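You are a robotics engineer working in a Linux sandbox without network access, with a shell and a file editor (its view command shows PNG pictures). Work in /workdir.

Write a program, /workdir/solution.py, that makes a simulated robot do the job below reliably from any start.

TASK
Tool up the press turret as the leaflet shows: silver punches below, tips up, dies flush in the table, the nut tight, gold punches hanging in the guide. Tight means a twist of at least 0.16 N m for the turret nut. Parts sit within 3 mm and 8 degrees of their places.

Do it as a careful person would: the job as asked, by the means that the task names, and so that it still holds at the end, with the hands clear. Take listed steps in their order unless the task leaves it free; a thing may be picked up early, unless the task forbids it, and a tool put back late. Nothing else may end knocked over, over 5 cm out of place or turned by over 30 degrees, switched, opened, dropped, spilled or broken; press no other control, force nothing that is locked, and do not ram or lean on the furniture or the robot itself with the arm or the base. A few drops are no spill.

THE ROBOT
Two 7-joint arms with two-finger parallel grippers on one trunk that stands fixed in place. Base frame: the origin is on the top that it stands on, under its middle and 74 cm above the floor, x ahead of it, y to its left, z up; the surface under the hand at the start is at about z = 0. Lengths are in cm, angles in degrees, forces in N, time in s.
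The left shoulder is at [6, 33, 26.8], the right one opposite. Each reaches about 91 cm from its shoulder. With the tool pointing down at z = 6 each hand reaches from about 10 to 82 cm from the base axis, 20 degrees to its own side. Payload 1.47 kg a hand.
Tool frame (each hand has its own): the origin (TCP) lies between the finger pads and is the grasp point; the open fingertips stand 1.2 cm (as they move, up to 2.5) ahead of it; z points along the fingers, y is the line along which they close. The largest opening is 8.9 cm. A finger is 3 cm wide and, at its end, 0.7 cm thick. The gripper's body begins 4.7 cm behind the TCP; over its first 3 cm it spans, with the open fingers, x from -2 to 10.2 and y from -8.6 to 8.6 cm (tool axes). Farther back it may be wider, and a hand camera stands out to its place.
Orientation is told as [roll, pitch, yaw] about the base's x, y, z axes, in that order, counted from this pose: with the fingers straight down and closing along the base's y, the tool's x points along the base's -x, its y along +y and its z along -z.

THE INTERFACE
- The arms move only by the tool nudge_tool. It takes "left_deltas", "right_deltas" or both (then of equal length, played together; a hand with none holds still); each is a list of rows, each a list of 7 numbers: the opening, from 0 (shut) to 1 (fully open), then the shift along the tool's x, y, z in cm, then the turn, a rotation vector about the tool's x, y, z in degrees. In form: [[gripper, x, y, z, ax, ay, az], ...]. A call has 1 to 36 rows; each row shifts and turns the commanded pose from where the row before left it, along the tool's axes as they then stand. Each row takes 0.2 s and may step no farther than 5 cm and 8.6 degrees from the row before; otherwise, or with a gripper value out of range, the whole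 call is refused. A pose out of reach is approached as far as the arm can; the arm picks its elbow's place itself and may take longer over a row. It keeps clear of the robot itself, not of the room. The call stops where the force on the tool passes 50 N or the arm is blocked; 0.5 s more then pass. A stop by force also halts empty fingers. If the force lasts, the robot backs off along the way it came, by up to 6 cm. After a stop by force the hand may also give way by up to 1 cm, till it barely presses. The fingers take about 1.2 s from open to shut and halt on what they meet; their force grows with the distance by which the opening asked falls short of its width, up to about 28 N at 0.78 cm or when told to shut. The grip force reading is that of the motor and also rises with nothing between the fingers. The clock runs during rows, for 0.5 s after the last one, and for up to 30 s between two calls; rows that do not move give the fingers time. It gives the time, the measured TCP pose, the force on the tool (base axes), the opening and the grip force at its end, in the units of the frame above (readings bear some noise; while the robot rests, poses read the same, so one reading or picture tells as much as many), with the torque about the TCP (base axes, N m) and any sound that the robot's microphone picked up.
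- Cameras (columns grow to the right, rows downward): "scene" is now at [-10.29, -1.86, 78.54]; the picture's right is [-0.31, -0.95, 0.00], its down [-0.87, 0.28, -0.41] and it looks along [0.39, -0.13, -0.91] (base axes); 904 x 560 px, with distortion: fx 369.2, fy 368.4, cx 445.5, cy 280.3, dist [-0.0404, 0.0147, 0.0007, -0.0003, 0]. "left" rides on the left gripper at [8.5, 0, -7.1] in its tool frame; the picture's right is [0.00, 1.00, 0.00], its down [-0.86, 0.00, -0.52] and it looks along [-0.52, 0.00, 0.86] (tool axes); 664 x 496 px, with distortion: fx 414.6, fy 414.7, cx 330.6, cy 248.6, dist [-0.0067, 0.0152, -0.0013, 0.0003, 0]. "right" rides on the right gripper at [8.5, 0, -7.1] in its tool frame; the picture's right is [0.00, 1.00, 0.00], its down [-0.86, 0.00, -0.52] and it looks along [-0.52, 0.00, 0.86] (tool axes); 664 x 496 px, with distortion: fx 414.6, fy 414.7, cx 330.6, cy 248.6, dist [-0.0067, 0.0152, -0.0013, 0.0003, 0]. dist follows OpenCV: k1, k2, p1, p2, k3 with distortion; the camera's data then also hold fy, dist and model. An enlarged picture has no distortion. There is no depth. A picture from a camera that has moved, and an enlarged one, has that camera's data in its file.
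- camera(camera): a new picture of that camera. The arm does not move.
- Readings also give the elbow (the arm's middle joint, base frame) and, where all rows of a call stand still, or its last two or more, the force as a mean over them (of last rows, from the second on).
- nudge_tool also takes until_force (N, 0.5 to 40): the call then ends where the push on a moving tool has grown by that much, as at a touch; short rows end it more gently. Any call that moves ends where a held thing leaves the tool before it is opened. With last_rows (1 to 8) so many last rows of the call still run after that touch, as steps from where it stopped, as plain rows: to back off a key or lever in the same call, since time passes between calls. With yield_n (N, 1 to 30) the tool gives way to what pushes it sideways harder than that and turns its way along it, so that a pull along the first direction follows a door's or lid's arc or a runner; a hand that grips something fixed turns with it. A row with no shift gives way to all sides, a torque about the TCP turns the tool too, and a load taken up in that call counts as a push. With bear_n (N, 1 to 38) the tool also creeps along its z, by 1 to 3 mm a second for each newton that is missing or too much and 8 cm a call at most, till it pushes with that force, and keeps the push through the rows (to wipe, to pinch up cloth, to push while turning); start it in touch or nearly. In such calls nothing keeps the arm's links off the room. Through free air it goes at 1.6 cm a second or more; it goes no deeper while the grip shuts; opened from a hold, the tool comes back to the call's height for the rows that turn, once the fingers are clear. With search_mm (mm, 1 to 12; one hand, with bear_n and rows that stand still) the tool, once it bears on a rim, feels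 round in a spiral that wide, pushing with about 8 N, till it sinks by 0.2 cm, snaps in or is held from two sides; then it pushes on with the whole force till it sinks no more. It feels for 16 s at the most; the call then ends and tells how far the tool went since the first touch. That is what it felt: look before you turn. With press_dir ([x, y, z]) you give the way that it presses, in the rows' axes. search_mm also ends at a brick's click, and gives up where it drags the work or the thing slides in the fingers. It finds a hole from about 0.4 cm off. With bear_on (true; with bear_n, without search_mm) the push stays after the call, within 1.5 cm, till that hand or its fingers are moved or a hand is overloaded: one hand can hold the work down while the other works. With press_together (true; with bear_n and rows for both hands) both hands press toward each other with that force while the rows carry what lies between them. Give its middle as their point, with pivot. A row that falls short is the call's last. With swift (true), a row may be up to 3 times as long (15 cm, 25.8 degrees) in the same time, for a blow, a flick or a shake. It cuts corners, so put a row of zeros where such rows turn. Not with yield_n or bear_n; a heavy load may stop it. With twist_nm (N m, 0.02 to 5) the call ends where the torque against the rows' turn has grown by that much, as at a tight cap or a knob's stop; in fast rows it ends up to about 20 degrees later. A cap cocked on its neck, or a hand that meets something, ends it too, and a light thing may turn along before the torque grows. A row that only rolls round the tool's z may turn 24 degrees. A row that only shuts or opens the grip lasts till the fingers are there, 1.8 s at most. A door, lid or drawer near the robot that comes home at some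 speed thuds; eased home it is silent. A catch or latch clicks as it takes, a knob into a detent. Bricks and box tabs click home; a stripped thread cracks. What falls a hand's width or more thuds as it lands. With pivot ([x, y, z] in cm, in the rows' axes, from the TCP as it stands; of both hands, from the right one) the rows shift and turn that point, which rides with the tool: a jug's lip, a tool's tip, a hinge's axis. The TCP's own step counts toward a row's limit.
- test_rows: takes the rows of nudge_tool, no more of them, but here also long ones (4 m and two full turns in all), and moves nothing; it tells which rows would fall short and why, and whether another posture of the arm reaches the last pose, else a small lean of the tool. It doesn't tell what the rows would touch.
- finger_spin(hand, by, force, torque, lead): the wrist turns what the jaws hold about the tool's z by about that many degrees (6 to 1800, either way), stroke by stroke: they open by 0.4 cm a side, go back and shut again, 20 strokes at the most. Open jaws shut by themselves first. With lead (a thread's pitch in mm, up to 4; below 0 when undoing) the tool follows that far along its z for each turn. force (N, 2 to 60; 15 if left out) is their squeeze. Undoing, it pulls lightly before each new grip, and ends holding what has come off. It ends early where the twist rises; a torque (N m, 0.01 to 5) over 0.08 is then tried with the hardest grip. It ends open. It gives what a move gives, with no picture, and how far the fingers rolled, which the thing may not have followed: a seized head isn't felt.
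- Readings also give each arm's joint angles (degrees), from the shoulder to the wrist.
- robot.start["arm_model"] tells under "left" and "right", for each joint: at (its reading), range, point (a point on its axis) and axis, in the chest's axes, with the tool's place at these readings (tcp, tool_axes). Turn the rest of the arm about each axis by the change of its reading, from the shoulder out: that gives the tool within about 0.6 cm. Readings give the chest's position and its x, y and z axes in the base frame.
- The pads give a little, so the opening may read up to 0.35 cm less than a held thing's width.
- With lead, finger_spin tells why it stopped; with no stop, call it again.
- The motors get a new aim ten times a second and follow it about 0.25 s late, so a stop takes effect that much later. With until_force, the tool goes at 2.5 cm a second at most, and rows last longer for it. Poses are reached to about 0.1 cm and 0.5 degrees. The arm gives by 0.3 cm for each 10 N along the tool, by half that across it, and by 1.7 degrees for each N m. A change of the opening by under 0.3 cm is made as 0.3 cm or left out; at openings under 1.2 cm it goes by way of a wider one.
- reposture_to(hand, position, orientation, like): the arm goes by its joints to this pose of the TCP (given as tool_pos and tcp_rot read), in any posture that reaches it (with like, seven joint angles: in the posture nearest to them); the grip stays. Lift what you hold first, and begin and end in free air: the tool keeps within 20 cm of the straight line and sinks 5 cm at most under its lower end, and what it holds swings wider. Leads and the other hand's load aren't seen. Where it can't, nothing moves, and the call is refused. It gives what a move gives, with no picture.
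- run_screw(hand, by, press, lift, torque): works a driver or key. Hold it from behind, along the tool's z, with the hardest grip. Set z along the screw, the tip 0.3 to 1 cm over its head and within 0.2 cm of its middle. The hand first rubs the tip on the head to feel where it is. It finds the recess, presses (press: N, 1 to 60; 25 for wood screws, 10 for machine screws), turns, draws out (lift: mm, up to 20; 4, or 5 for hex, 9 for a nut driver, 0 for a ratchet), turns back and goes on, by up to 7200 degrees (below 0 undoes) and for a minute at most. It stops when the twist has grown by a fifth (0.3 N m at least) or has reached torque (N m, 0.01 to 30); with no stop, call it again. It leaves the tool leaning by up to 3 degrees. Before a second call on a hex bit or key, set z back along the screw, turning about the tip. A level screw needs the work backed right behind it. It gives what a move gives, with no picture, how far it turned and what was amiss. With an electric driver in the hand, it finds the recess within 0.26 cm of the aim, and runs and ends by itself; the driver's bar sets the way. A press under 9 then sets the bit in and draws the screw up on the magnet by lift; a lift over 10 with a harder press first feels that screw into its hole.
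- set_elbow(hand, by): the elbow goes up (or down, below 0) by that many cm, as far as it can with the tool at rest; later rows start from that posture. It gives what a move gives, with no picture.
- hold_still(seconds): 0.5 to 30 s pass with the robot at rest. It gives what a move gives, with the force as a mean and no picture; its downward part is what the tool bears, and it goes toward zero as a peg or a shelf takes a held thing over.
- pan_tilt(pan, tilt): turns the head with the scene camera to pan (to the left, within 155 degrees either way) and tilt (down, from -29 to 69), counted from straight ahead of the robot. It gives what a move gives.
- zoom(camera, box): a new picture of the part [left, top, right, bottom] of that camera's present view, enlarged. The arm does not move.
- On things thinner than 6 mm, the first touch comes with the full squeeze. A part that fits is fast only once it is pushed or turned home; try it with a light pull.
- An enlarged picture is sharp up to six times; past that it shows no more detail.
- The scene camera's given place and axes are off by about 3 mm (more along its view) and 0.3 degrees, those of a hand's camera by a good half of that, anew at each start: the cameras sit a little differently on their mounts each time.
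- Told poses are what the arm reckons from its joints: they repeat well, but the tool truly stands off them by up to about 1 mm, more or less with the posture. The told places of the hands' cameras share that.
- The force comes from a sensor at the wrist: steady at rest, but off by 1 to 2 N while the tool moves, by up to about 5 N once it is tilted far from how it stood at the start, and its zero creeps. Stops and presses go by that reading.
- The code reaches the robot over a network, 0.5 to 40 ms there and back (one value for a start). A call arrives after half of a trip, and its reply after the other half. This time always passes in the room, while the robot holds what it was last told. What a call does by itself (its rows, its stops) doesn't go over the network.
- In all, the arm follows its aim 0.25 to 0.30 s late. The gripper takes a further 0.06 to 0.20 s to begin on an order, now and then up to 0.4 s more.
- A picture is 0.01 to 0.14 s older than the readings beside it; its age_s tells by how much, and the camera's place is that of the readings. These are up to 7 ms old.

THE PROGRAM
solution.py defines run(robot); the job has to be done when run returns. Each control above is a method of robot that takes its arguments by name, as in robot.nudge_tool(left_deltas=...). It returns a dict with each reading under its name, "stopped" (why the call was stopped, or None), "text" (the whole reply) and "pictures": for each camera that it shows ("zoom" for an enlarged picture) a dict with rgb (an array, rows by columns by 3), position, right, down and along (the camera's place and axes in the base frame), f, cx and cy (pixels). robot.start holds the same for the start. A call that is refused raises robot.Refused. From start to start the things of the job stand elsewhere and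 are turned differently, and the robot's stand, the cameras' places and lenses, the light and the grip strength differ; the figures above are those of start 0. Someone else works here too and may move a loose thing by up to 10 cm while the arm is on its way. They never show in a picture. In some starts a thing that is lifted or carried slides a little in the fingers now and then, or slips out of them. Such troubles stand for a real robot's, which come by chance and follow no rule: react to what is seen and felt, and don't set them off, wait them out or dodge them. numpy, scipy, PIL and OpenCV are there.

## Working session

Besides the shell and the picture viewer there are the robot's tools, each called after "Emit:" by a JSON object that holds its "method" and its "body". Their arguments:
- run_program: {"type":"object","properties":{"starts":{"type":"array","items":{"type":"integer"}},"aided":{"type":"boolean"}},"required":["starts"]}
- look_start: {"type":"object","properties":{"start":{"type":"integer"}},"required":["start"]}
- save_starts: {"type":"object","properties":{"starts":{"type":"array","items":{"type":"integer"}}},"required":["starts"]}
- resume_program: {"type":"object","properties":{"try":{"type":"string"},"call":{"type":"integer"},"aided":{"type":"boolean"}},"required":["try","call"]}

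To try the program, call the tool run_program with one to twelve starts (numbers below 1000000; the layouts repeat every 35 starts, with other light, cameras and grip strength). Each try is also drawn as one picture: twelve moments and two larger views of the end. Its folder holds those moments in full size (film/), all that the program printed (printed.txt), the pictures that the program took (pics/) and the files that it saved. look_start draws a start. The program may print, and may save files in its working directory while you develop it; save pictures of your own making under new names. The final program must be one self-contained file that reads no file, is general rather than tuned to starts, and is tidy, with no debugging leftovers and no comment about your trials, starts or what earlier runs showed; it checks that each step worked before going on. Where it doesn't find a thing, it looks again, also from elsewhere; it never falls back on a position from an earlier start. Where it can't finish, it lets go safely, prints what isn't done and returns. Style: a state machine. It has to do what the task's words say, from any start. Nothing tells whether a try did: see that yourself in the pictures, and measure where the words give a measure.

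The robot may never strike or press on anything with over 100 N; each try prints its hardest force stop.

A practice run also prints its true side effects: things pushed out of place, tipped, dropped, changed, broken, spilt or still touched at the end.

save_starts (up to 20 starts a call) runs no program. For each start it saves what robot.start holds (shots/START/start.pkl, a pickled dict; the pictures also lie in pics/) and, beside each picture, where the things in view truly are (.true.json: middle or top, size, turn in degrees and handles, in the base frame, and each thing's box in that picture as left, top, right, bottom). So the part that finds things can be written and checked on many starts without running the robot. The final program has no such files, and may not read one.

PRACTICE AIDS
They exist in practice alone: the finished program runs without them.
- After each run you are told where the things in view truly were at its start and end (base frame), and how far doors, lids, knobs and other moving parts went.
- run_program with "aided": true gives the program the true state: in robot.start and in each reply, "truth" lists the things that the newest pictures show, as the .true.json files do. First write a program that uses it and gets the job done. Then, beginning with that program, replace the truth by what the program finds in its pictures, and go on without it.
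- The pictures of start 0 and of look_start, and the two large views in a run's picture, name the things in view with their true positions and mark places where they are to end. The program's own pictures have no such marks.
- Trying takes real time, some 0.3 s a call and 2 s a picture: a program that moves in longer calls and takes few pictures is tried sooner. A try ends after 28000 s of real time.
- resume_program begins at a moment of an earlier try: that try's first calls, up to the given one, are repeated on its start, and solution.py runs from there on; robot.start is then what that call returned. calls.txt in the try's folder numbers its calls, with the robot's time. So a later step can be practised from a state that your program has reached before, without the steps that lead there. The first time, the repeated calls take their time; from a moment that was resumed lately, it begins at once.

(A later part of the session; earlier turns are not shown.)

```bash
cd /workdir; cat > lg.sh <<'E'
#!/bin/bash
# setbacks with context: lg.sh rundir [before] [after]
grep -n -E '^[a-z_]+: ' -B${2:-6} -A${3:-0} $1/log.txt | cut -c1-${4:-210}
E
chmod +x lg.sh; for s in 1 4 13 17; do echo "--- $s"; grep -n -E '^[a-z_]+: |thud|Traceback' runs/022_start$s/log.txt | cut -c1-170; done
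```

```text
--- 1
79:line_up: the lower punch has left its place between the fingers
164:take: the left hand did not get through: stopped in row 3 (left hand): the held thing left the tool; the commanded pose is now the measured one
173:set_aside: the lower punch did not stay where it was put
409:sight: the punch guide is no longer where it was
520:take: the left hand did not get through: stopped in row 3 (left hand): the held thing left the tool; the commanded pose is now the measured one
539:carry: the left hand did not get through: stopped in row 7 (left hand): the held thing left the tool; the commanded pose is now the measured one
628:choose: no upper punch is to be seen
636:choose: there is no room to take a upper punch
643:choose: there is no room to take a upper punch
655:choose: no upper punch is to be seen
663:choose: there is no room to take a upper punch
670:choose: there is no room to take a upper punch
681:choose: there is no room to take a upper punch
688:choose: there is no room to take a upper punch
695:choose: there is no room to take a upper punch
703:choose: there is no room to take a upper punch
710:choose: there is no room to take a upper punch
721:choose: there is no room to take a upper punch
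732:choose: there is no room to take a upper punch
740:choose: there is no room to take a upper punch
752:choose: no upper punch is to be seen
--- 4
59:carry: the left hand did not get through: stopped in row 10 (left hand): the held thing left the tool; the commanded pose is now the measured one
96:carry: the left hand did not get through: stopped in row 6 (left hand): the held thing left the tool; the commanded pose is now the measured one
556:inspect: an upper punch is not home
--- 13
247:line_up: the die is not to be made out in the fingers
376:take: the left hand did not get through: stopped in row 3 (left hand): the held thing left the tool; the commanded pose is now the measured one
436:line_up: the die is not to be made out in the fingers
529:carry: the left hand did not get through: stopped in row 1 (left hand): the held thing left the tool; the commanded pose is now the measured one
678:set_aside: there is no place to put the upper punch down
682:set_aside: there is no place to put the upper punch down
686:set_aside: there is no place to put the upper punch down
690:set_aside: there is no place to put the upper punch down
694:set_aside: there is no place to put the upper punch down
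698:set_aside: there is no place to put the upper punch down
702:set_aside: there is no place to put the upper punch down
706:set_aside: there is no place to put the upper punch down
710:set_aside: there is no place to put the upper punch down
714:set_aside: there is no place to put the upper punch down
718:set_aside: there is no place to put the upper punch down
722:set_aside: there is no place to put the upper punch down
726:set_aside: there is no place to put the upper punch down
730:set_aside: there is no place to put the upper punch down
734:set_aside: there is no place to put the upper punch down
738:set_aside: there is no place to put the upper punch down
742:set_aside: there is no place to put the upper punch down
--- 17
225:line_up: the die table does not go in
572:inspect: an upper punch is not home
```

```bash
cd /workdir; sed -n '28,110p;150,200p' runs/022_start1/log.txt | cut -c1-190
```

```text
     punch guide [ 37.27 -40.13   2.69] lean 0
     lower punch [33.64 -1.53  4.24] lean 0
     die table [ 37.3  -26.43   4.45] lean 0
     upper punch [ 19.07 -36.24   4.2 ] lean 0
     upper punch [ 20.81 -25.     4.24] lean 0
     upper punch [ 33.91 -16.94   4.24] lean 0
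     lower punch [34.33 -9.03  4.26] lean 0
     die [41.64 -3.65  1.74] lean 1
     upper punch [ 25.1  -24.64   4.25] lean 0
     die [18.95 12.28  1.74] lean 1
     lower punch [20.87 18.58  4.24] lean 0
     lower punch [36.87 12.85  4.25] lean 0
     nut [ 38.41 -12.92   1.81] lean 1
     die [25.45  6.09  1.77] lean 0
     upper punch [ 28.46 -40.93   4.27] lean 0
     lower punch [31.35  5.36  4.25] lean 0
     die [43.77 -8.35  1.77] lean 28
     die [ 43.73 -13.61   1.71] lean 29
== [103] t=150 real=191 choose  right
     plan lower punch [36.87 12.85  4.25] left yaw -132 lean 18 3.4 None
== [103] t=150 real=192 approach  right
== [107] t=161 real=200 sight  left
      fit sight lower punch: [36.8  12.82  0.8 ] lean 0.0 yaw 0.0 score 0.61/0.53 moved [-0.01 -0.03 -0.  ] [0.03 0.02 0.  ]
== [108] t=161 real=201 take  left
      feel [110] at [37.56 13.69  6.51] err [-0.06 -0.05 -0.04] F [-0.3 -0.3  0. ] T [ 0.03 -0.06  0.  ] w 3.43 
      settle [110] at [37.56 13.69  6.51] err [-0.06 -0.05 -0.04] F [-0.3 -0.3  0. ] T [ 0.03 -0.06  0.  ] w 3.43 
      grip [111] at [37.56 13.69  6.51] err  F [-0.5 -0.3 -0.1] T [ 0.05 -0.08  0.  ] w 1.4 
== [112] t=167 real=211 carry lower punch left
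== [115] t=177 real=223 line_up lower punch left
      TRUTH [116] lower punch [22.1, -14.1, 9.9] tilt 0 yaw 23.0
      fit in_fingers lower punch: [ 21.92 -14.1    6.63] lean 0.4 yaw 0.0 score 0.56/0.70 moved [0.06 0.04 0.16] [-0.02  0.23  0.  ]
      fit in_fingers lower punch: [ 21.85 -14.1    6.66] lean 1.9 yaw 0.0 score 0.56/0.65 moved [-0.03  0.04  0.05] [ 0.01 -0.31 -0.  ]
      fit line_up hub: [ 25.39 -12.94   0.92] lean 0.0 yaw -90.1 score 0.58/0.00 moved [0.   0.01 0.12] [ 0.02 -0.01 -0.06]
== [116] t=177 real=224 insert lower punch left
      feel [120] at [ 20.56 -14.14   8.1 ] err [-0.05 -0.02  0.14] F [-0.1  1.   1.8] T [ 0.03 -0.05  0.  ] w 1.4 
== [120] t=185 real=242 release lower punch left
      grip [121] at [ 20.55 -14.13   8.09] err  F [ 0.   0.2 -1. ] T [-0.04 -0.04 -0.01] w 2.16 
== [122] t=189 real=251 check  left
      TRUTH [123] lower punch [21.9, -14.1, 5.8] tilt 0 yaw 22.0
      fit over_seat lower punch: [ 21.83 -14.09   2.45] lean 0.1 yaw -0.1 score 0.71/0.65 moved [-0.01  0.   -0.07] [ 0.01 -0.11 -0.  ]
== [123] t=189 real=252 choose  left
     plan lower punch [34.33 -9.03  4.26] right yaw 153 lean 25 3.4 None
== [123] t=189 real=252 approach  left
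== [128] t=205 real=264 sight  right
      fit sight lower punch: [34.37 -9.13  0.8 ] lean 0.1 yaw -0.0 score 0.58/0.51 moved [-0.01  0.03  0.  ] [ 0.06 -0.05 -0.  ]
== [129] t=205 real=265 take  right
      feel [131] at [35.2  -9.5   6.48] err [0.03 0.06 0.06] F [0.2 0.4 0.1] T [-0.08  0.02  0.03] w 3.41 
      settle [131] at [35.2  -9.5   6.48] err [0.03 0.06 0.06] F [0.2 0.4 0.1] T [-0.08  0.02  0.03] w 3.41 
      grip [132] at [35.2  -9.5   6.48] err  F [0.2 0.4 0.2] T [-0.07  0.02  0.03] w 1.4 
== [133] t=211 real=276 carry lower punch right
== [136] t=221 real=298 line_up lower punch right
line_up: the lower punch has left its place between the fingers
== [136] t=221 real=298 recover lower punch right
      feel [137] at [22.68 -9.2  16.69] err [ 0.06  0.01 -0.11] F [-0.4  0.7 -0.5] T [-0.08 -0.03 -0.04] w 0.81 
== [137] t=224 real=303 set_aside lower punch right
   [140] nudge_tool: ["stopped in row 4 (right hand): the force on the tool changed by as much as was asked; the commanded pose now lies on the row's line, as far along as the tool got"]
      feel [140] at [38.05 14.23  9.02] err [-0.01  0.18  3.14] F [-0.5  0.5 -0.4] T [-0.05 -0.04 -0.04] w 0.81 stopped in row 4 (right hand): the force on the tool changed by as much as was
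      grip [141] at [37.97 14.13  9.04] err  F [-0.5  0.6  0. ] T [-0.06 -0.05 -0.05] w 2.21 
      TRUTH [146] lower punch [38.9, 14.1, 4.2] tilt 0 yaw -146.0
      examine [38.96 14.06  4.2 ] -> ('lower punch', array([38.78, 14.17,  4.62]), 0)
== [152] t=247 real=338 choose  right
     plan lower punch [31.35  5.36  4.25] right yaw -159 lean 25 3.4 None
== [152] t=247 real=339 approach  right
== [154] t=251 real=342 sight  right
      fit sight lower punch: [31.42  5.3   0.8 ] lean 0.0 yaw -0.0 score 0.63/0.52 moved [0.02 0.   0.  ] [ 0.05  0.01 -0.  ]
== [155] t=251 real=343 take  right
      feel [157] at [32.2   5.61  6.43] err [-0.07 -0.01  0.01] F [0.4 0.6 0. ] T [-0.08  0.04  0.01] w 3.41 
      settle [157] at [32.2   5.61  6.43] err [-0.07 -0.01  0.01] F [0.4 0.6 0. ] T [-0.08  0.04  0.01] w 3.41 
      grip [158] at [32.16  5.61  6.41] err  F [0.1 0.2 0.7] T [-0.07  0.04  0.02] w 1.4 
== [159] t=257 real=351 carry lower punch right
== [161] t=264 real=358 line_up lower punch right
      TRUTH [162] lower punch [23.2, -9.9, 9.9] tilt 0 yaw -177.0
      fit in_fingers lower punch: [23.18 -9.94  6.46] lean 0.2 yaw -52.7 score 0.53/0.55 moved [-0.04 -0.    0.01] [ 0.18 -0.25  0.  ]
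      fit in_fingers lower punch: [23.03 -9.74  6.65] lean 1.0 yaw -52.7 score 0.54/0.68 moved [-0.   -0.05 -0.03] [1.1  0.5  0.01]
      fit line_up hub: [ 25.37 -12.91   0.89] lean 0.0 yaw -90.1 score 0.60/0.00 moved [-0.02  0.04  0.09] [-0.   -0.01 -0.09]
== [162] t=264 real=360 insert lower punch right
      feel [166] at [22.8  -9.3   8.07] err [ 0.05 -0.07  0.08] F [-0.2  0.4 -0.9] T [-0.05 -0.05 -0.02] w 1.4 
== [166] t=271 real=376 release lower punch right
      grip [167] at [22.8  -9.3   8.08] err  F [-0.3  0.4 -0.1] T [-0.05 -0.03 -0.02] w 2.21 
== [168] t=274 real=380 check  right
      TRUTH [169] lower punch [23.3, -10.0, 5.8] tilt 0 yaw -178.0
      fit over_seat lower punch: [23.18 -9.88  2.48] lean 0.0 yaw -52.6 score 0.67/0.65 moved [ 0.    0.01 -0.02] [-0.01  0.01 -0.  ]
== [169] t=274 real=381 choose  right
      grip [204] at [28.2  -9.3   8.01] err  F [-0.4 -0.6 -0.1] T [ 0.06 -0.06 -0.01] w 2.16 
== [205] t=340 real=487 check  left
      TRUTH [206] lower punch [27.7, -10.0, 5.8] tilt 0 yaw -89.0
      fit over_seat lower punch: [27.61 -9.94  2.53] lean 0.1 yaw -127.5 score 0.73/0.71 moved [0.   0.   0.03] [ 0.06 -0.03 -0.  ]
== [206] t=340 real=488 choose  left
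     plan lower punch [20.87 18.58  4.24] left yaw 156 lean 25 3.4 None
== [206] t=340 real=488 approach  left
== [208] t=346 real=492 sight  left
      fit sight lower punch: [20.82 18.53  0.81] lean 0.0 yaw 0.0 score 0.68/0.64 moved [ 0.01 -0.01  0.01] [ 0.01 -0.01 -0.  ]
== [209] t=346 real=493 take  left
      feel [211] at [21.74 18.06  6.51] err [ 0.09 -0.1   0.09] F [-0.5 -0.4  0.3] T [ 0.04 -0.07 -0.04] w 3.35 
      settle [212] at [21.64 18.17  6.39] err [-0.01  0.01 -0.03] F [-0.4 -0.2  0.4] T [ 0.01 -0.07 -0.02] w 3.35 
      grip [213] at [21.63 18.17  6.38] err  F [-0.5 -0.3  0.7] T [ 0.02 -0.05 -0.03] w 1.4 
   [214] nudge_tool: ['stopped in row 3 (left hand): the held thing left the tool; the commanded pose is now the measured one']
take: the left hand did not get through: stopped in row 3 (left hand): the held thing left the tool; the commanded pose is now the measured one
== [214] t=354 real=509 recover lower punch left
   [215] nudge_tool: ['stopped in row 6 (left hand): the held thing left the tool; the commanded pose is now the measured one']
      feel [215] at [21.73 18.12 10.57] err [ 0.02 -0.03 -2.23] F [-0.6 -0.1  0. ] T [ 0.01 -0.07 -0.03] w 0.0 stopped in row 6 (left hand): the held thing left the tool; the commanded pose 
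== [215] t=355 real=514 set_aside lower punch left
      feel [218] at [39.7   8.48  5.75] err [-0.03 -0.02 -0.02] F [-0.3 -0.5  0.1] T [ 0.05 -0.04 -0.02] w 0.0 
      grip [219] at [39.7   8.49  5.74] err  F [-0.4 -0.5  0. ] T [ 0.07 -0.04 -0.03] w 2.21 
      TRUTH [224] turret die [43.7, -8.4, 1.4] tilt 32 yaw -26.0
      examine [38.96  8.06  4.2 ] -> None
set_aside: the lower punch did not stay where it was put
== [230] t=382 real=544 recover  left
== [231] t=385 real=546 search  left
      fit survey leaflet: [ 48.2  -18.25   0.08] lean 0.0 yaw 0.4 score 0.77/0.55 moved [-0.02  0.01  0.05] [ 0.01 -0.    0.29]
      examine [ 43.68 -13.5    1.43] -> ('die', array([ 43.66, -13.61,   1.72]), 31)
      examine [43.62 -8.24  1.47] -> ('die', array([43.62, -8.39,  1.76]), 32)
     upper punch [ 19.12 -36.19   4.26] lean 0
     punch guide [ 37.33 -40.06   2.68] lean 0
     upper punch [ 28.54 -40.9    4.23] lean 0
     die table [ 37.32 -26.36   4.47] lean 0
     upper punch [ 25.11 -24.58   4.26] lean 0
     die [18.89 12.29  1.78] lean 1
     upper punch [ 33.89 -16.89   4.26] lean 0
     die [41.61 -3.55  1.72] lean 0
     upper punch [ 20.81 -24.98   4.25] lean 0
     nut [ 38.4  -12.86   1.75] lean 0
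     die [25.37  6.11  1.74] lean 1
     lower punch [20.69 18.68  4.28] lean 0
     die [ 43.66 -13.61   1.72] lean 31
     die [43.62 -8.39  1.76] lean 32
== [285] t=453 real=645 choose  left
     plan lower punch [20.69 18.68  4.28] left yaw 92 lean 25 3.4 None
== [285] t=453 real=645 approach  left
== [287] t=460 real=650 sight  left
      fit sight lower punch: [20.7  18.57  0.8 ] lean 0.0 yaw -0.0 score 0.73/0.64 moved [0.   0.01 0.  ] [-0.01  0.02  0.  ]
== [288] t=460 real=651 take  left
      feel [290] at [20.74 17.66  6.45] err [ 0.01 -0.01  0.03] F [ 0.2  0.3 -0.3] T [-0.03  0.03  0.01] w 3.41 
      settle [290] at [20.74 17.66  6.45] err [ 0.01 -0.01  0.03] F [ 0.2  0.3 -0.3] T [-0.03  0.03  0.01] w 3.41 
```

```bash
cd /workdir; F='grep -v -E ^\s{5}[a-z].*lean.[0-9]+$'; sed -n '395,430p;505,640p' runs/022_start1/log.txt | grep -v -E '^     [a-z ]+\[.*lean [0-9]+$' | grep -v settle | cut -c1-170
```

```text
      feel [482] at [ 29.25 -14.26  12.59] err [ 0.07 -0.01  0.04] F [ 0.7 -0.8 -1.1] T [ 0.05  0.03 -0.01] w 2.37 
== [482] t=787 real=1135 release die left
      grip [483] at [ 29.25 -14.26  12.59] err  F [ 0.1 -0.6 -0.7] T [ 0.07  0.05 -0.02] w 3.17 
== [484] t=790 real=1140 check  left
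      TRUTH [485] turret die [29.0, -14.2, 8.7] tilt 0 yaw -161.0
      fit over_seat die: [ 28.99 -14.14   8.08] lean 0.4 yaw 165.0 score 0.61/0.69 moved [ 0.02  0.   -0.  ] [ 0.05  0.42 -0.  ]
== [485] t=790 real=1140 choose  left
     plan punch guide [ 37.33 -40.06   2.68] right yaw -67 lean 0 5.3 None
== [485] t=790 real=1141 approach  left
== [490] t=806 real=1156 sight  right
      TRUTH [491] punch guide [35.8, -33.9, 2.6] tilt 0 yaw -89.0
      fit sight punch guide: [ 36.9  -40.36   0.8 ] lean 0.0 yaw 53.4 score 0.06/0.00 moved [-0.01  0.01 -0.  ] [ 0.01 -0.   -0.9 ]
      TRUTH [495] punch guide [35.6, -33.3, 2.6] tilt 0 yaw -90.0
      examine [ 37.33 -40.06   2.68] -> None
sight: the punch guide is no longer where it was
== [501] t=819 real=1171 recover  right
== [502] t=822 real=1173 search  right
      fit survey leaflet: [ 48.08 -18.31   0.11] lean 0.0 yaw -0.1 score 0.70/0.30 moved [-0.13 -0.06  0.02] [ 0.01 -0.   -0.41]
      examine [ 38.4  -13.04   1.8 ] -> ('nut', array([ 38.41, -12.96,   2.01]), 0)
== [547] t=860 real=1226 choose  right
     plan punch guide [ 35.41 -33.21   2.96] right yaw 157 lean 1 5.3 None
== [547] t=860 real=1226 approach  right
== [549] t=864 real=1229 sight  right
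      fit sight punch guide: [ 35.6  -33.33   1.12] lean 0.2 yaw 54.4 score 0.76/0.00 moved [-0.02 -0.01 -0.05] [-0.23 -0.91  0.04]
== [550] t=864 real=1230 take  right
      feel [552] at [ 35.6  -33.37   5.82] err [-0.   -0.03 -0.02] F [-0.6 -0.1 -1. ] T [ 0.01 -0.07 -0.01] w 5.28 
      grip [553] at [ 35.6  -33.37   5.83] err  F [-1.1  0.6  0.2] T [ 0.16 -0.07 -0.04] w 3.28 
== [554] t=870 real=1240 carry punch guide right
== [617] t=1124 real=1814 release upper punch right
      grip [618] at [ 21.81 -14.11  18.47] err  F [-0.9  0.1 -0.6] T [-0.01 -0.13 -0.01] w 2.68 
== [619] t=1128 real=1818 check  right
      TRUTH [620] upper punch [21.9, -14.1, 13.4] tilt 1 yaw 143.0
      fit over_seat upper punch: [ 21.78 -14.1   10.17] lean 0.5 yaw -162.4 score 0.67/0.00 moved [0.02 0.01 0.16] [-0.19  0.49 -0.  ]
== [620] t=1128 real=1819 choose  right
     plan upper punch [ 25.13 -24.71   4.31] left yaw -149 lean 0 3.9 None
== [620] t=1128 real=1820 approach  right
== [624] t=1140 real=1831 sight  left
      fit sight upper punch: [ 25.   -24.7    0.81] lean 0.0 yaw 0.0 score 0.62/0.35 moved [-0.02  0.01  0.01] [ 0.04 -0.   -0.  ]
== [625] t=1140 real=1831 take  left
      feel [627] at [ 25.03 -24.66   8.92] err [ 0.02  0.04 -0.06] F [ 0.6 -0.8 -0.8] T [0.1  0.11 0.  ] w 3.87 
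      grip [628] at [ 25.02 -24.66   8.92] err  F [ 0.6 -0.8 -0.9] T [0.1 0.1 0. ] w 1.87 
   [629] nudge_tool: ['stopped in row 3 (left hand): the held thing left the tool; the commanded pose is now the measured one']
take: the left hand did not get through: stopped in row 3 (left hand): the held thing left the tool; the commanded pose is now the measured one
== [629] t=1146 real=1842 recover upper punch left
== [630] t=1148 real=1848 search  left
      fit survey leaflet: [ 48.06 -18.09   0.14] lean 0.0 yaw -0.2 score 0.58/0.32 moved [-0.02  0.22  0.03] [ 0.01 -0.   -0.14]
== [668] t=1178 real=1901 choose  right
     plan upper punch [ 24.96 -24.53   4.3 ] left yaw -146 lean 1 3.9 None
== [668] t=1178 real=1901 approach  right
== [672] t=1195 real=1917 sight  left
      fit sight upper punch: [ 24.93 -24.62   0.8 ] lean 0.0 yaw 0.0 score 0.65/0.35 moved [0.02 0.03 0.  ] [ 0.04  0.01 -0.  ]
== [673] t=1195 real=1918 take  left
      feel [675] at [ 24.94 -24.68   8.96] err [ 0.01 -0.06 -0.01] F [ 0.7 -0.6 -1.1] T [0.07 0.12 0.01] w 3.87 
      grip [676] at [ 24.94 -24.67   8.95] err  F [ 0.8 -0.7 -0.8] T [0.09 0.14 0.01] w 1.87 
== [677] t=1201 real=1929 carry upper punch left
   [679] nudge_tool: ['stopped in row 7 (left hand): the held thing left the tool; the commanded pose is now the measured one']
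carry: the left hand did not get through: stopped in row 7 (left hand): the held thing left the tool; the commanded pose is now the measured one
== [679] t=1203 real=1933 recover upper punch left
== [680] t=1204 real=1936 search  left
      TRUTH [685] upper punch [26.6, -26.5, 1.6] tilt 86 yaw -83.0
      fit survey leaflet: [ 47.96 -18.24   0.13] lean 0.0 yaw 0.1 score 0.76/0.79 moved [-0.09 -0.14 -0.01] [-0.   0.   0.3]
      examine [ 19.2  -36.38   3.43] -> ('upper punch', array([ 19.14, -36.3 ,   4.63]), 1)
      examine [ 26.48 -26.35   1.72] -> None
      fit over_seat upper punch: [23.2  -9.94 10.49] lean 0.3 yaw -162.2 score 0.12/0.00 moved [-0.01 -0.01  0.09] [ 0.29 -0.15 -0.  ]
      fit over_seat upper punch: [ 25.36 -16.68  10.39] lean 0.3 yaw -162.2 score 0.06/0.00 moved [-0.01  0.    0.09] [-0.03 -0.28  0.  ]
      fit over_seat upper punch: [27.59 -9.94  9.83] lean 0.2 yaw -162.2 score 0.10/0.00 moved [-0.01  0.   -0.17] [-0.08 -0.19 -0.  ]
      fit over_seat upper punch: [ 28.94 -14.11  10.15] lean 0.1 yaw -162.2 score 0.12/0.00 moved [0.01 0.   0.15] [-0.05  0.12 -0.  ]
      fit survey leaflet: [ 48.   -18.39   0.22] lean 0.0 yaw 0.3 score 0.63/0.48 moved [ 0.04 -0.15  0.09] [ 0.01 -0.    0.16]
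      examine [ 26.47 -26.47   1.47] -> None
      examine [ 15.11 -11.25   1.08] -> None
      fit over_seat upper punch: [23.21 -9.94 10.49] lean 0.2 yaw -162.2 score 0.12/0.00 moved [-0.   -0.01  0.09] [ 0.24 -0.06  0.  ]
      fit over_seat upper punch: [ 25.39 -16.69  10.14] lean 0.5 yaw -162.2 score 0.10/0.00 moved [ 0.02 -0.01  0.14] [0.22 0.42 0.  ]
      fit over_seat upper punch: [27.58 -9.95  9.83] lean 0.3 yaw -162.2 score 0.10/0.00 moved [-0.01 -0.   -0.17] [ 0.1  -0.23 -0.  ]
      fit over_seat upper punch: [ 28.94 -14.11  10.15] lean 0.2 yaw -162.2 score 0.12/0.00 moved [0.01 0.   0.15] [-0.05  0.21 -0.  ]
== [810] t=1366 real=2140 choose  right
     plan upper punch [ 28.54 -40.91   4.34] right yaw 164 lean 14 3.9 None
== [810] t=1366 real=2142 approach  right
== [812] t=1374 real=2149 sight  right
      fit sight upper punch: [ 28.47 -40.96   0.8 ] lean 0.1 yaw -0.0 score 0.65/0.60 moved [0.   0.02 0.  ] [0.05 0.01 0.  ]
== [813] t=1374 real=2150 take  right
      feel [815] at [ 29.14 -41.21   9.05] err [ 0.05 -0.06  0.02] F [-0.9  0.2 -0.6] T [-0.01 -0.11 -0.02] w 3.93 
      grip [816] at [ 29.14 -41.2    9.05] err  F [-0.8  0.2 -0.6] T [-0.02 -0.1  -0.01] w 1.87 
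== [817] t=1381 real=2160 carry upper punch right
== [819] t=1388 real=2169 line_up upper punch right
      fit in_fingers upper punch: [22.95 -9.92 17.41] lean 0.4 yaw -57.3 score 0.49/0.52 moved [-0.11 -0.02  0.05] [-0.5   0.05 -0.  ]
      fit in_fingers upper punch: [22.8  -9.71 17.59] lean 0.6 yaw -57.3 score 0.64/0.70 moved [-0.18  0.07  0.  ] [ 1.02  1.16 -0.01]
      fit line_up punch guide: [ 25.34 -12.89  13.92] lean 0.1 yaw -162.8 score 0.43/0.00 moved [-0.05  0.06  0.12] [-0.02 -0.05 -0.55]
== [820] t=1388 real=2171 insert upper punch right
      feel [824] at [23.   -9.61 19.58] err [-0.05 -0.08 -0.07] F [-1.1  0.2 -1.6] T [-0.03 -0.16  0.01] w 1.87 
      feel [825] at [23.1  -9.52 18.89] err [0.05 0.01 0.04] F [-1.2  0.2 -1.4] T [-0.04 -0.17  0.01] w 1.87 
== [825] t=1396 real=2188 release upper punch right
      grip [826] at [23.1  -9.52 18.89] err  F [-1.1  0.4 -0.6] T [-0.07 -0.15  0.  ] w 2.68 
== [827] t=1399 real=2194 check  right
      fit over_seat upper punch: [23.21 -9.83 10.19] lean 0.3 yaw -57.8 score 0.83/0.00 moved [0.01 0.01 0.08] [-0.28  0.21 -0.  ]
== [828] t=1399 real=2195 choose  right
     plan upper punch [ 20.91 -24.92   4.39] left yaw 151 lean 15 3.9 None
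== [828] t=1399 real=2196 approach  right
== [833] t=1416 real=2210 sight  left
      fit sight upper punch: [ 20.71 -25.02   0.81] lean 0.0 yaw -0.0 score 0.58/0.39 moved [-0.03  0.03  0.01] [0.01 0.   0.  ]
== [834] t=1416 real=2210 take  left
      feel [836] at [ 21.23 -25.35   8.97] err [-0.05 -0.01 -0.06] F [ 0.6 -0.6 -1.3] T [ 0.08  0.15 -0.01] w 3.85 
      grip [837] at [ 21.23 -25.36   8.96] err  F [ 0.5 -0.6 -1.2] T [ 0.11  0.13 -0.02] w 1.87 
== [838] t=1422 real=2220 carry upper punch left
== [840] t=1426 real=2228 line_up upper punch left
      TRUTH [841] upper punch [25.5, -16.7, 20.8] tilt 1 yaw 113.0
      fit in_fingers upper punch: [ 25.41 -16.59  17.48] lean 0.6 yaw 92.9 score 0.54/0.64 moved [0.06 0.01 0.14] [-0.44 -0.09 -0.  ]
      fit in_fingers upper punch: [ 25.42 -16.64  17.59] lean 0.5 yaw 92.9 score 0.59/0.64 moved [ 0.08 -0.2   0.05] [-1.55 -0.25 -0.01]
      fit line_up punch guide: [ 25.45 -12.98  13.91] lean 0.0 yaw -162.5 score 0.43/0.00 moved [ 0.06 -0.03  0.11] [ 0.03 -0.02 -0.29]
== [841] t=1426 real=2229 insert upper punch left
      feel [845] at [ 25.39 -17.24  19.63] err [-0.01 -0.01 -0.02] F [ 0.8 -0.4 -2.3] T [0.1  0.15 0.04] w 1.87 
      feel [846] at [ 25.51 -17.24  18.82] err [ 0.11 -0.01 -0.03] F [ 0.7 -0.5 -2.4] T [0.1  0.18 0.04] w 1.87 
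== [846] t=1434 real=2248 release upper punch left
      grip [847] at [ 25.51 -17.25  18.82] err  F [ 0.9 -0.5 -1.6] T [0.11 0.15 0.04] w 2.76 
== [848] t=1437 real=2256 check  left
      TRUTH [849] upper punch [25.5, -16.7, 13.4] tilt 1 yaw 107.0
      fit over_seat upper punch: [ 25.42 -16.72  10.16] lean 0.3 yaw 92.5 score 0.77/0.00 moved [-0.   -0.01  0.05] [0.23 0.11 0.  ]
== [849] t=1437 real=2257 choose  left
     plan upper punch [ 19.14 -36.3    4.63] left yaw -157 lean 30 3.9 None
== [849] t=1437 real=2258 approach  left
== [851] t=1444 real=2263 sight  left
      fit sight upper punch: [ 19.38 -36.1    1.11] lean 0.1 yaw 0.0 score 0.60/0.63 moved [-0.15 -0.   -0.12] [0.72 0.39 0.  ]
== [852] t=1444 real=2264 take  left
      feel [854] at [ 20.48 -35.72   8.78] err [-0.05 -0.11 -0.07] F [ 0.2 -1.1 -0.9] T [ 0.1   0.11 -0.09] w 3.85 
      grip [856] at [ 20.6  -35.55   8.87] err  F [ 0.3 -1.1 -1.1] T [ 0.09  0.12 -0.07] w 1.85 
== [857] t=1451 real=2274 carry upper punch left
== [859] t=1455 real=2280 line_up upper punch left
      TRUTH [860] upper punch [27.7, -10.2, 20.4] tilt 1 yaw 132.0
      fit in_fingers upper punch: [27.81 -9.99 17.19] lean 0.4 yaw -125.1 score 0.55/0.69 moved [ 0.06 -0.07 -0.09] [-0.36 -0.26 -0.  ]
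      fit in_fingers upper punch: [ 27.71 -10.16  17.14] lean 0.9 yaw -125.1 score 0.58/0.59 moved [ 0.11 -0.02 -0.06] [ 0.8  -1.43  0.02]
      fit line_up punch guide: [ 25.51 -12.9   13.91] lean 0.0 yaw -162.3 score 0.39/0.00 moved [0.12 0.06 0.11] [-0.02  0.   -0.08]
== [860] t=1455 real=2282 insert upper punch left
      feel [864] at [28.48 -8.74 19.78] err [0.02 0.01 0.02] F [ 0.6 -0.9 -2. ] T [ 0.04  0.14 -0.08] w 1.85 
      feel [865] at [28.46 -8.73 18.95] err [-0.    0.02 -0.01] F [ 0.4 -0.9 -2.2] T [ 0.05  0.12 -0.07] w 1.85 
== [865] t=1463 real=2299 release upper punch left
      grip [866] at [28.46 -8.72 18.95] err  F [ 0.4 -1.  -1.5] T [ 0.03  0.14 -0.07] w 2.76 
== [867] t=1466 real=2304 check  left
      TRUTH [868] upper punch [27.6, -10.0, 13.4] tilt 1 yaw 128.0
      fit over_seat upper punch: [27.71 -9.88 10.22] lean 0.4 yaw -124.8 score 0.72/0.00 moved [-0.    0.01  0.  ] [-0.39  0.06 -0.  ]
== [868] t=1466 real=2304 choose  left
choose: no upper punch is to be seen
     plan upper punch [ 19.38 -36.1    4.51] left yaw -157 lean 30 3.9 None
== [868] t=1466 real=2304 recover  left
== [869] t=1467 real=2305 search  left
      fit survey leaflet: [ 47.99 -18.24   0.21] lean 0.0 yaw 0.1 score 0.73/0.60 moved [-0.02  0.15 -0.01] [ 0.    0.   -0.15]
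      examine [ 26.56 -26.36   1.57] -> ('upper punch', array([ 26.43, -26.3 ,   1.58]), 85)
== [917] t=1520 real=2369 choose  right
choose: there is no room to take a upper punch
== [917] t=1520 real=2370 recover  right
== [918] t=1523 real=2372 search  right
      fit survey leaflet: [ 47.94 -18.31   0.21] lean 0.0 yaw -0.1 score 0.70/0.38 moved [-0.05 -0.07 -0.  ] [ 0.    0.   -0.21]
      examine [ 26.44 -26.49   1.56] -> ('upper punch', array([ 26.48, -26.22,   1.83]), 85)
```

```bash
cd /workdir; sed -n '46,150p;545,580p' runs/022_start4/log.txt | grep -v -E '^     [a-z ]+\[.*lean [0-9]+$' | grep -v settle | cut -c1-170
```

```text
== [103] t=159 real=205 choose  right
     plan lower punch [23.5  10.07  4.29] left yaw 159 lean 18 3.4 None
== [103] t=159 real=206 approach  right
== [107] t=172 real=216 sight  left
      fit sight lower punch: [23.42  9.94  0.8 ] lean 0.0 yaw -0.0 score 0.59/0.55 moved [ 0.04 -0.01  0.  ] [ 0.03 -0.03 -0.  ]
== [108] t=172 real=216 take  left
      feel [110] at [24.56  9.35  6.72] err [ 0.   -0.14  0.16] F [ 0.2 -0.3  0. ] T [0.04 0.03 0.  ] w 3.38 
      grip [112] at [24.53  9.54  6.47] err  F [-0.2  0.1 -0.3] T [ 0.03 -0.03 -0.02] w 1.41 
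== [113] t=179 real=225 carry lower punch left
   [115] nudge_tool: ['stopped in row 10 (left hand): the held thing left the tool; the commanded pose is now the measured one']
carry: the left hand did not get through: stopped in row 10 (left hand): the held thing left the tool; the commanded pose is now the measured one
== [115] t=182 real=230 recover lower punch left
== [116] t=183 real=234 search  left
      TRUTH [119] lower punch [22.9, 5.8, 4.2] tilt 0 yaw -44.0
      fit survey leaflet: [ 48.61 -18.13  -0.02] lean 0.0 yaw 1.0 score 0.90/0.88 moved [-0.04  0.08 -0.02] [-0.    0.    0.25]
      examine [ 28.35 -46.49   4.22] -> ('upper punch', array([ 28.33, -46.61,   4.61]), 0)
      examine [22.24 18.76  4.11] -> ('lower punch', array([22.32, 18.62,  4.55]), 0)
      examine [47.52 17.62  0.83] -> ('lower punch', array([47.56, 17.55,  1.01]), 93)
== [182] t=292 real=376 choose  right
     plan lower punch [22.32 18.62  4.55] left yaw 142 lean 18 3.4 None
== [182] t=292 real=377 approach  right
== [186] t=305 real=386 sight  left
      fit sight lower punch: [22.5  18.48  1.13] lean 0.7 yaw 0.0 score 0.71/0.61 moved [-0.07  0.05 -0.02] [ 0.61  0.67 -0.  ]
== [187] t=305 real=387 take  left
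      feel [189] at [23.44 17.65  6.84] err [-0.09 -0.03 -0.03] F [0.1 0.1 0.1] T [-0.01  0.01  0.02] w 3.38 
      grip [191] at [23.55 17.62  6.87] err  F [ 0.   0.1 -0.2] T [-0.02  0.01  0.02] w 1.41 
== [192] t=312 real=396 carry lower punch left
   [194] nudge_tool: ['stopped in row 6 (left hand): the held thing left the tool; the commanded pose is now the measured one']
carry: the left hand did not get through: stopped in row 6 (left hand): the held thing left the tool; the commanded pose is now the measured one
== [194] t=314 real=401 recover lower punch left
== [195] t=316 real=404 search  left
      TRUTH [198] lower punch [22.1, 15.9, 4.2] tilt 0 yaw -62.0
      fit survey leaflet: [ 48.59 -18.13  -0.03] lean 0.0 yaw 0.9 score 0.90/0.31 moved [-0.03 -0.01 -0.01] [ 0.01 -0.   -0.12]
      examine [46.32 18.01  0.29] -> ('lower punch', array([47.51, 17.48,  0.95]), 94)
== [240] t=378 real=507 choose  left
     plan lower punch [32.17 -2.6   4.24] left yaw -173 lean 18 3.4 None
== [240] t=378 real=508 approach  left
== [242] t=384 real=513 sight  left
      fit sight lower punch: [32.29 -2.72  0.8 ] lean 0.1 yaw 0.0 score 0.64/0.49 moved [-0.02 -0.    0.  ] [ 0.13  0.01 -0.  ]
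== [243] t=384 real=513 take  left
      feel [245] at [33.4  -2.53  6.5 ] err [-0.11  0.05 -0.06] F [0.1 0.1 0.1] T [-0.01  0.01  0.01] w 3.34 
      grip [247] at [33.55 -2.62  6.49] err  F [0.1 0.6 0.1] T [-0.05  0.03  0.02] w 1.41 
== [248] t=391 real=523 carry lower punch left
== [251] t=400 real=533 line_up lower punch left
      TRUTH [252] lower punch [21.7, -14.2, 9.8] tilt 1 yaw 3.0
      fit in_fingers lower punch: [ 21.75 -14.23   6.37] lean 0.4 yaw -0.1 score 0.51/0.64 moved [-0.02 -0.02  0.  ] [-0.2   0.09  0.  ]
      fit in_fingers lower punch: [ 21.65 -14.23   6.42] lean 2.0 yaw -0.1 score 0.55/0.71 moved [ 0.04 -0.02 -0.03] [-0.19 -0.22  0.01]
      fit line_up hub: [ 25.45 -13.02   0.89] lean 0.0 yaw -90.2 score 0.58/0.00 moved [-0.02 -0.03  0.09] [ 0.04 -0.02 -0.13]
== [252] t=400 real=534 insert lower punch left
      feel [256] at [ 20.64 -14.22   8.11] err [-0.02 -0.05  0.04] F [0.  0.1 0.4] T [-0.08 -0.01 -0.02] w 1.41 
== [256] t=408 real=549 release lower punch left
      grip [257] at [ 20.63 -14.22   8.09] err  F [-0.1  0.2 -0.1] T [-0.02 -0.02  0.  ] w 2.2 
== [258] t=411 real=554 check  left
      TRUTH [259] lower punch [22.0, -14.1, 5.8] tilt 0 yaw 4.0
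      fit over_seat lower punch: [ 21.9  -14.15   2.49] lean 0.3 yaw -0.2 score 0.67/0.53 moved [-0.    0.01  0.  ] [ 0.27 -0.08  0.  ]
== [259] t=411 real=555 choose  left
     plan lower punch [25.1  -0.36  4.27] right yaw -83 lean 25 3.4 None
== [259] t=411 real=555 approach  left
== [264] t=431 real=571 sight  right
      fit sight lower punch: [25.13 -0.48  0.8 ] lean 0.0 yaw -0.0 score 0.69/0.60 moved [ 0.02 -0.    0.  ] [ 0.01  0.02 -0.  ]
== [265] t=431 real=572 take  right
      feel [267] at [25.01  0.47  6.35] err [-0.01  0.04 -0.07] F [-0.3 -0.5 -0.2] T [ 0.02 -0.02  0.  ] w 3.38 
      grip [268] at [25.02  0.47  6.35] err  F [-0.5 -0.4  0. ] T [ 0.01 -0.05  0.01] w 1.37 
== [595] t=1114 real=1816 release upper punch left
      grip [596] at [ 30.6  -14.4   19.03] err  F [0.1 0.3 0.3] T [-0.04 -0.01  0.03] w 2.62 
== [597] t=1118 real=1820 check  left
      TRUTH [598] upper punch [29.1, -14.0, 13.4] tilt 1 yaw 125.0
      fit over_seat upper punch: [ 29.27 -14.12  10.12] lean 0.1 yaw 164.7 score 0.70/0.00 moved [0.   0.   0.01] [-0.04  0.11  0.  ]
== [598] t=1118 real=1821 choose  left
     plan upper punch [ 19.78 -31.18   4.2 ] left yaw -139 lean 30 3.9 None
== [598] t=1118 real=1821 inspect  left
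      fit over_seat upper punch: [ 21.95 -14.15  10.19] lean 0.6 yaw -158.6 score 0.62/0.00 moved [ 0.02 -0.01 -0.01] [0.28 0.59 0.  ]
      fit over_seat upper punch: [23.28 -9.98 10.21] lean 0.2 yaw 126.3 score 0.69/0.00 moved [ 0.   -0.    0.01] [0.13 0.08 0.  ]
      fit over_seat upper punch: [ 25.49 -16.71  10.58] lean 0.2 yaw 89.1 score 0.43/0.00 moved [ 0.    0.   -0.02] [0.12 0.19 0.  ]
inspect: an upper punch is not home
== [608] t=1131 real=1835 recover  left
== [609] t=1132 real=1835 search  left
      fit survey leaflet: [ 48.55 -18.12  -0.05] lean 0.0 yaw 0.9 score 0.92/0.60 moved [-0.04  0.02 -0.02] [ 0.   -0.   -0.02]
      fit over_seat upper punch: [ 25.52 -16.71  10.23] lean 0.9 yaw 126.1 score 0.69/0.00 moved [0.04 0.01 0.23] [-0.17  0.9  -0.  ]

== [657] t=1185 real=1906 choose  right
     plan upper punch [ 19.78 -31.18   4.2 ] left yaw -139 lean 30 3.9 None
== [657] t=1185 real=1906 inspect  right
      fit over_seat upper punch: [ 21.94 -14.18  10.2 ] lean 0.8 yaw -158.6 score 0.63/0.00 moved [ 0.02 -0.03  0.1 ] [ 0.6  0.5 -0. ]
      fit over_seat upper punch: [ 23.27 -10.    10.2 ] lean 0.5 yaw 126.3 score 0.66/0.00 moved [-0.01 -0.03 -0.  ] [ 0.5  -0.06 -0.  ]
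      fit over_seat upper punch: [27.65 -9.95 10.19] lean 0.3 yaw -128.3 score 0.72/0.00 moved [-0.01  0.01 -0.11] [-0.19 -0.23  0.  ]
      fit over_seat upper punch: [ 29.05 -14.11  10.17] lean 0.7 yaw 164.7 score 0.67/0.00 moved [0.03 0.02 0.17] [-0.45  0.5  -0.  ]
      fit over_seat upper punch: [ 25.53 -16.7   10.19] lean 0.9 yaw 126.1 score 0.74/0.00 moved [ 0.01  0.   -0.04] [ 0.12  0.01 -0.  ]
== [669] t=1204 real=1925 report  
The turret is tooled up.
```

```bash
cd /workdir; sed -n '225,285p;415,450p;660,682p' runs/022_start13/log.txt | grep -v -E '^     [a-z ]+\[.*lean [0-9]+$' | grep -v settle | cut -c1-170
```

```text
== [273] t=431 real=589 release die right
      grip [274] at [23.27 20.26 12.59] err  F [0.4 0.3 0.2] T [-0.04  0.07 -0.02] w 3.15 
== [275] t=434 real=594 check  right
      TRUTH [276] turret die [23.4, 20.0, 8.7] tilt 0 yaw 144.0
      fit over_seat die: [23.3  20.04  8.05] lean 0.5 yaw -65.0 score 0.78/0.71 moved [0.06 0.04 0.06] [-0.38  0.35  0.  ]
== [276] t=434 real=594 choose  right
     plan die [20.6  38.04  1.73] right yaw -28 lean 14 4.4 None
== [276] t=434 real=597 approach  right
== [278] t=441 real=602 sight  right
      fit sight die: [20.62 37.99  0.81] lean 0.0 yaw -0.0 score 0.64/0.64 moved [-0.04  0.03  0.01] [-0.01  0.    0.  ]
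== [279] t=441 real=603 take  right
      feel [281] at [20.79 37.88  4.37] err [-0.01 -0.02 -0.05] F [ 0.6  0.3 -0.2] T [-0.03  0.1   0.01] w 4.35 
      grip [282] at [20.78 37.87  4.42] err  F [ 0.4 -0.1  0. ] T [0.01 0.06 0.  ] w 2.39 
== [283] t=447 real=612 carry die right
   [284] test: right hand would fall short: row 9, 10, 11, 12, 13, 14, 15, 16, 17, 18, 19, 20, 21, 22, 23, 24, 25 (row 9: the arm would meet the other arm; short by 0.5 c
   [285] test: right hand would fall short: row 9, 10, 11, 12, 13, 14, 15, 16, 17, 18, 19, 20, 21, 22, 23, 24 (row 9: the arm would meet the other arm; short by 1.0 cm an
   [286] test: right hand would fall short: row 10, 11, 12, 13, 14, 15, 16, 17, 18, 19, 20, 21, 22, 23, 24, 25, 26 (row 10: the arm would meet the other arm; short by 1.2
== [288] t=452 real=620 line_up die right
      TRUTH [289] turret die [25.5, 13.3, 11.9] tilt 0 yaw 112.0
      fit in_fingers die: [25.54 13.09 11.15] lean 0.1 yaw -87.3 score 0.17/0.02 moved [ 0.02 -0.09  0.09] [ 0.18 -0.03  0.  ]
      fit in_fingers die: [25.54 13.88 12.45] lean 46.4 yaw -87.4 score 0.21/0.08 moved [ 0.06 -0.01  0.02] [0.44 0.51 0.5 ]
line_up: the die is not to be made out in the fingers
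== [289] t=452 real=622 recover die right
      feel [290] at [25.61 12.9  21.69] err [ 0.08 -0.09  0.09] F [ 0.2  0.1 -0.2] T [-0.02  0.02  0.01] w 2.39 
== [290] t=456 real=626 set_aside die right
   [293] nudge_tool: ["stopped in row 20 (right hand): the force on the tool changed by as much as was asked; the commanded pose now lies on the row's line, as far along 
      feel [293] at [39.1   4.78  4.44] err [-0.04  0.    0.63] F [ 0.  -0.8  1.7] T [0.05 0.09 0.01] w 2.39 stopped in row 20 (right hand): the force on the tool changed
      grip [294] at [39.1   4.77  4.44] err  F [ 0.4 -0.2  0. ] T [0.04 0.06 0.01] w 3.19 
      TRUTH [299] turret die [39.0, 5.0, 1.7] tilt 0 yaw 140.0
      examine [39.05  4.95  1.7 ] -> ('die', array([38.65,  5.08,  1.91]), 17)
== [305] t=481 real=656 choose  right
     plan die [38.65  5.08  1.91] right yaw -20 lean 17 4.4 None
== [305] t=481 real=657 approach  right
== [307] t=489 real=663 sight  right
      fit sight die: [38.6   5.12  1.1 ] lean 13.9 yaw -1.1 score 0.46/0.51 moved [0.08 0.01 0.05] [ 0.34 -3.75 -0.51]
== [308] t=489 real=664 take  right
      feel [310] at [38.9   5.04  4.69] err [-0.03  0.14  0.12] F [ 0.6 -0.3  0.1] T [ 0.04  0.09 -0.01] w 4.35 
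      grip [312] at [38.89  4.86  4.51] err  F [0.4 0.1 0.1] T [-0.01  0.06  0.  ] w 2.39 
== [313] t=496 real=674 carry die right
== [315] t=500 real=681 line_up die right
      TRUTH [316] turret die [22.1, 15.8, 11.7] tilt 14 yaw 156.0
      fit in_fingers die: [21.86 15.75 11.08] lean 0.2 yaw -4.5 score 0.22/0.16 moved [ 0.02 -0.07  0.02] [ 0.22  0.01 -0.  ]
      fit in_fingers die: [23.74 15.62 10.44] lean 38.6 yaw -4.4 score 0.37/0.34 moved [ 0.05 -0.06  0.  ] [-0.22 -0.74 -0.12]
== [316] t=500 real=682 carry die right
   [317] test: right hand would fall short: row 4, 5, 6, 7, 8, 9, 10, 11, 12, 13, 14, 15, 16, 17, 18, 19, 20, 21, 22, 23, 24, 25, 26, 27, 28, 29 (row 4: the arm would mee
   [318] test: right hand would fall short: row 4, 5, 6, 7, 8, 9, 10, 11, 12, 13, 14, 15, 16, 17, 18, 19, 20, 21, 22, 23, 24, 25, 26, 27, 28, 29, 30 (row 4: the arm would
   [319] test: right hand would fall short: row 4, 5, 6, 7, 8, 9, 10, 11, 12, 13, 14, 15, 16, 17, 18, 19, 20, 21, 22, 23, 24, 25, 26, 27, 28, 29, 30, 31 (row 4: the arm w
== [321] t=508 real=696 line_up die right
      TRUTH [322] turret die [25.5, 13.8, 13.2] tilt 25 yaw 71.0
      fit in_fingers die: [25.55 13.08 11.19] lean 0.2 yaw -87.7 score 0.32/0.33 moved [ 0.02 -0.09  0.02] [0.2  0.05 0.  ]
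      fit in_fingers die: [25.45 13.89 12.58] lean 24.5 yaw -87.5 score 0.75/0.77 moved [-0.04 -0.01  0.36] [-1.17  1.25  0.62]
== [322] t=508 real=697 carry die right
== [322] t=508 real=697 set_aside die right
   [325] nudge_tool: ["stopped in row 18 (right hand): the force on the tool changed by as much as was asked; the commanded pose now lies on the row's line, as far along 
      feel [325] at [39.09  5.14  4.52] err [0.09 0.12 0.83] F [ 0.6 -0.2 -0.2] T [0.05 0.06 0.  ] w 2.39 stopped in row 18 (right hand): the force on the tool changed by
      grip [326] at [39.09  5.15  4.52] err  F [ 0.5 -0.3 -0.2] T [0.05 0.08 0.01] w 3.19 
      TRUTH [331] turret die [39.1, 5.2, 1.7] tilt 0 yaw 100.0
      examine [39.05  4.95  1.7 ] -> ('die', array([39.08,  5.14,  2.01]), 0)
== [337] t=533 real=729 choose  right
== [516] t=830 real=1113 take  left
      feel [518] at [39.17 35.51  4.65] err [0.03 0.01 0.02] F [ 0.6 -0.1 -0.7] T [-0.01  0.07 -0.03] w 4.41 
      grip [519] at [39.16 35.52  4.65] err  F [ 0.6  0.2 -0.8] T [-0.06  0.08 -0.04] w 2.39 
== [520] t=836 real=1123 carry die left
== [522] t=842 real=1132 line_up die left
      TRUTH [523] turret die [28.8, 15.8, 11.8] tilt 0 yaw 161.0
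      fit in_fingers die: [28.88 15.72 11.17] lean 0.3 yaw 160.5 score 0.74/0.81 moved [-0.03  0.03  0.01] [-0.07  0.08 -0.  ]
      fit in_fingers die: [28.82 15.74 11.13] lean 0.3 yaw 160.5 score 0.74/0.80 moved [ 0.06 -0.01  0.05] [-0.71 -1.24 -0.  ]
      fit line_up die table: [25.54 16.99  6.78] lean 0.0 yaw -162.5 score 0.59/0.00 moved [0.06 0.03 0.18] [-0.   -0.02 -0.11]
== [523] t=842 real=1133 insert die left
      feel [527] at [29.75 15.52 13.11] err [ 0.39 -0.16  0.55] F [ 3.7 -0.7  8.9] T [ 0.    0.04 -0.03] w 2.39 
== [528] t=849 real=1146 line_up die left
      TRUTH [529] turret die [28.9, 16.0, 11.5] tilt 18 yaw 161.0
      fit in_fingers die: [29.1  15.87 10.96] lean 0.3 yaw 159.8 score 0.19/0.09 moved [-0.08  0.05  0.13] [-0.22 -0.07 -0.  ]
      fit in_fingers die: [28.72 16.02 10.91] lean 17.7 yaw 159.8 score 0.71/0.70 moved [-0.02  0.04 -0.04] [-0.33 -0.11  0.09]
== [529] t=849 real=1147 carry die left
== [531] t=857 real=1157 line_up die left
      TRUTH [532] turret die [29.0, 15.9, 11.8] tilt 0 yaw -11.0
      fit in_fingers die: [28.91 15.76 11.18] lean 0.3 yaw -12.3 score 0.09/0.11 moved [-0.03 -0.01 -0.02] [-0.08 -0.06 -0.  ]
      fit in_fingers die: [26.79 16.28 12.34] lean 69.0 yaw -13.3 score 0.15/0.09 moved [ 0.03  0.02 -0.  ] [-0.11 -0.86 -0.22]
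line_up: the die is not to be made out in the fingers
== [532] t=857 real=1158 recover die left
      feel [533] at [29.26 15.84 21.62] err [0.05 0.05 0.02] F [ 0.4  0.  -1.4] T [-0.02  0.06 -0.01] w 2.39 
== [533] t=861 real=1162 set_aside die left
   [536] nudge_tool: ["stopped in row 17 (left hand): the force on the tool changed by as much as was asked; the commanded pose now lies on the row's line, as far along a
      feel [536] at [39.14  5.11  4.61] err [ 0.02 -0.    0.88] F [ 0.6  0.  -1.1] T [-0.03  0.09 -0.03] w 2.39 stopped in row 17 (left hand): the force on the tool chang
      grip [537] at [39.14  5.11  4.6 ] err  F [ 0.7 -0.1 -0.7] T [-0.02  0.09 -0.04] w 3.25 
      examine [38.92  4.92  1.7 ] -> ('die', array([38.94,  5.03,  2.02]), 0)
== [548] t=883 real=1189 choose  left
     plan die [38.94  5.03  2.02] left yaw -119 lean 6 4.4 None
== [548] t=883 real=1189 approach  left
== [550] t=887 real=1192 sight  left
      fit sight die: [38.97  5.16  1.12] lean 0.1 yaw 0.0 score 0.82/0.79 moved [-0.03  0.01  0.01] [-0.14  0.   -0.  ]
== [551] t=887 real=1192 take  left
      feel [553] at [39.1   5.38  4.59] err [ 0.01 -0.01 -0.04] F [ 0.7  0.4 -0.4] T [-0.07  0.1  -0.03] w 4.45 
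      grip [788] at [19.46  1.46  4.14] err  F [ 0.4  0.3 -0.3] T [-0.06  0.07  0.  ] w 1.88 
== [789] t=1441 real=2186 set_aside upper punch right
   [792] nudge_tool: ["stopped in row 19 (right hand): the force on the tool changed by as much as was asked; the commanded pose now lies on the row's line, as far along 
      feel [792] at [38.98  2.78  4.19] err [0.01 0.16 0.68] F [ 0.7  0.6 -0.8] T [-0.06  0.08  0.  ] w 1.88 stopped in row 19 (right hand): the force on the tool changed
      grip [793] at [38.99  2.69  4.18] err  F [0.6 0.7 0.3] T [-0.09  0.08  0.01] w 2.68 
      TRUTH [799] upper punch [38.9, -0.9, 1.6] tilt 86 yaw -175.0
      examine [38.97 -1.02  1.59] -> ('upper punch', array([38.81, -0.96,  1.89]), 85)
== [805] t=1476 real=2229 choose  right
     plan upper punch [38.81 -0.96  1.89] right yaw 91 lean 55 3.9 None
== [805] t=1476 real=2229 approach  right
== [808] t=1487 real=2238 sight  right
      fit sight upper punch: [38.87 -4.14  1.51] lean 86.2 yaw 90.2 score 0.65/0.67 moved [ 0.01 -0.03 -0.11] [-0.77 -0.02  0.09]
== [809] t=1487 real=2239 take  right
      feel [811] at [38.75  3.44  3.42] err [-0.   -0.04 -0.01] F [ 0.6  0.1 -0.2] T [-0.04  0.05 -0.11] w 3.91 
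      grip [812] at [38.74  3.44  3.44] err  F [0.9 0.7 1.5] T [-0.05  0.06 -0.15] w 1.84 
== [813] t=1493 real=2252 carry upper punch right
== [813] t=1493 real=2252 set_aside upper punch right
set_aside: there is no place to put the upper punch down
== [813] t=1493 real=2252 recover upper punch right
      feel [814] at [38.72  3.56 12.84] err [0.01 0.07 0.04] F [ 1.1  0.2 -0.5] T [ 0.03  0.08 -0.17] w 1.84 
== [814] t=1497 real=2257 set_aside upper punch right
set_aside: there is no place to put the upper punch down
```

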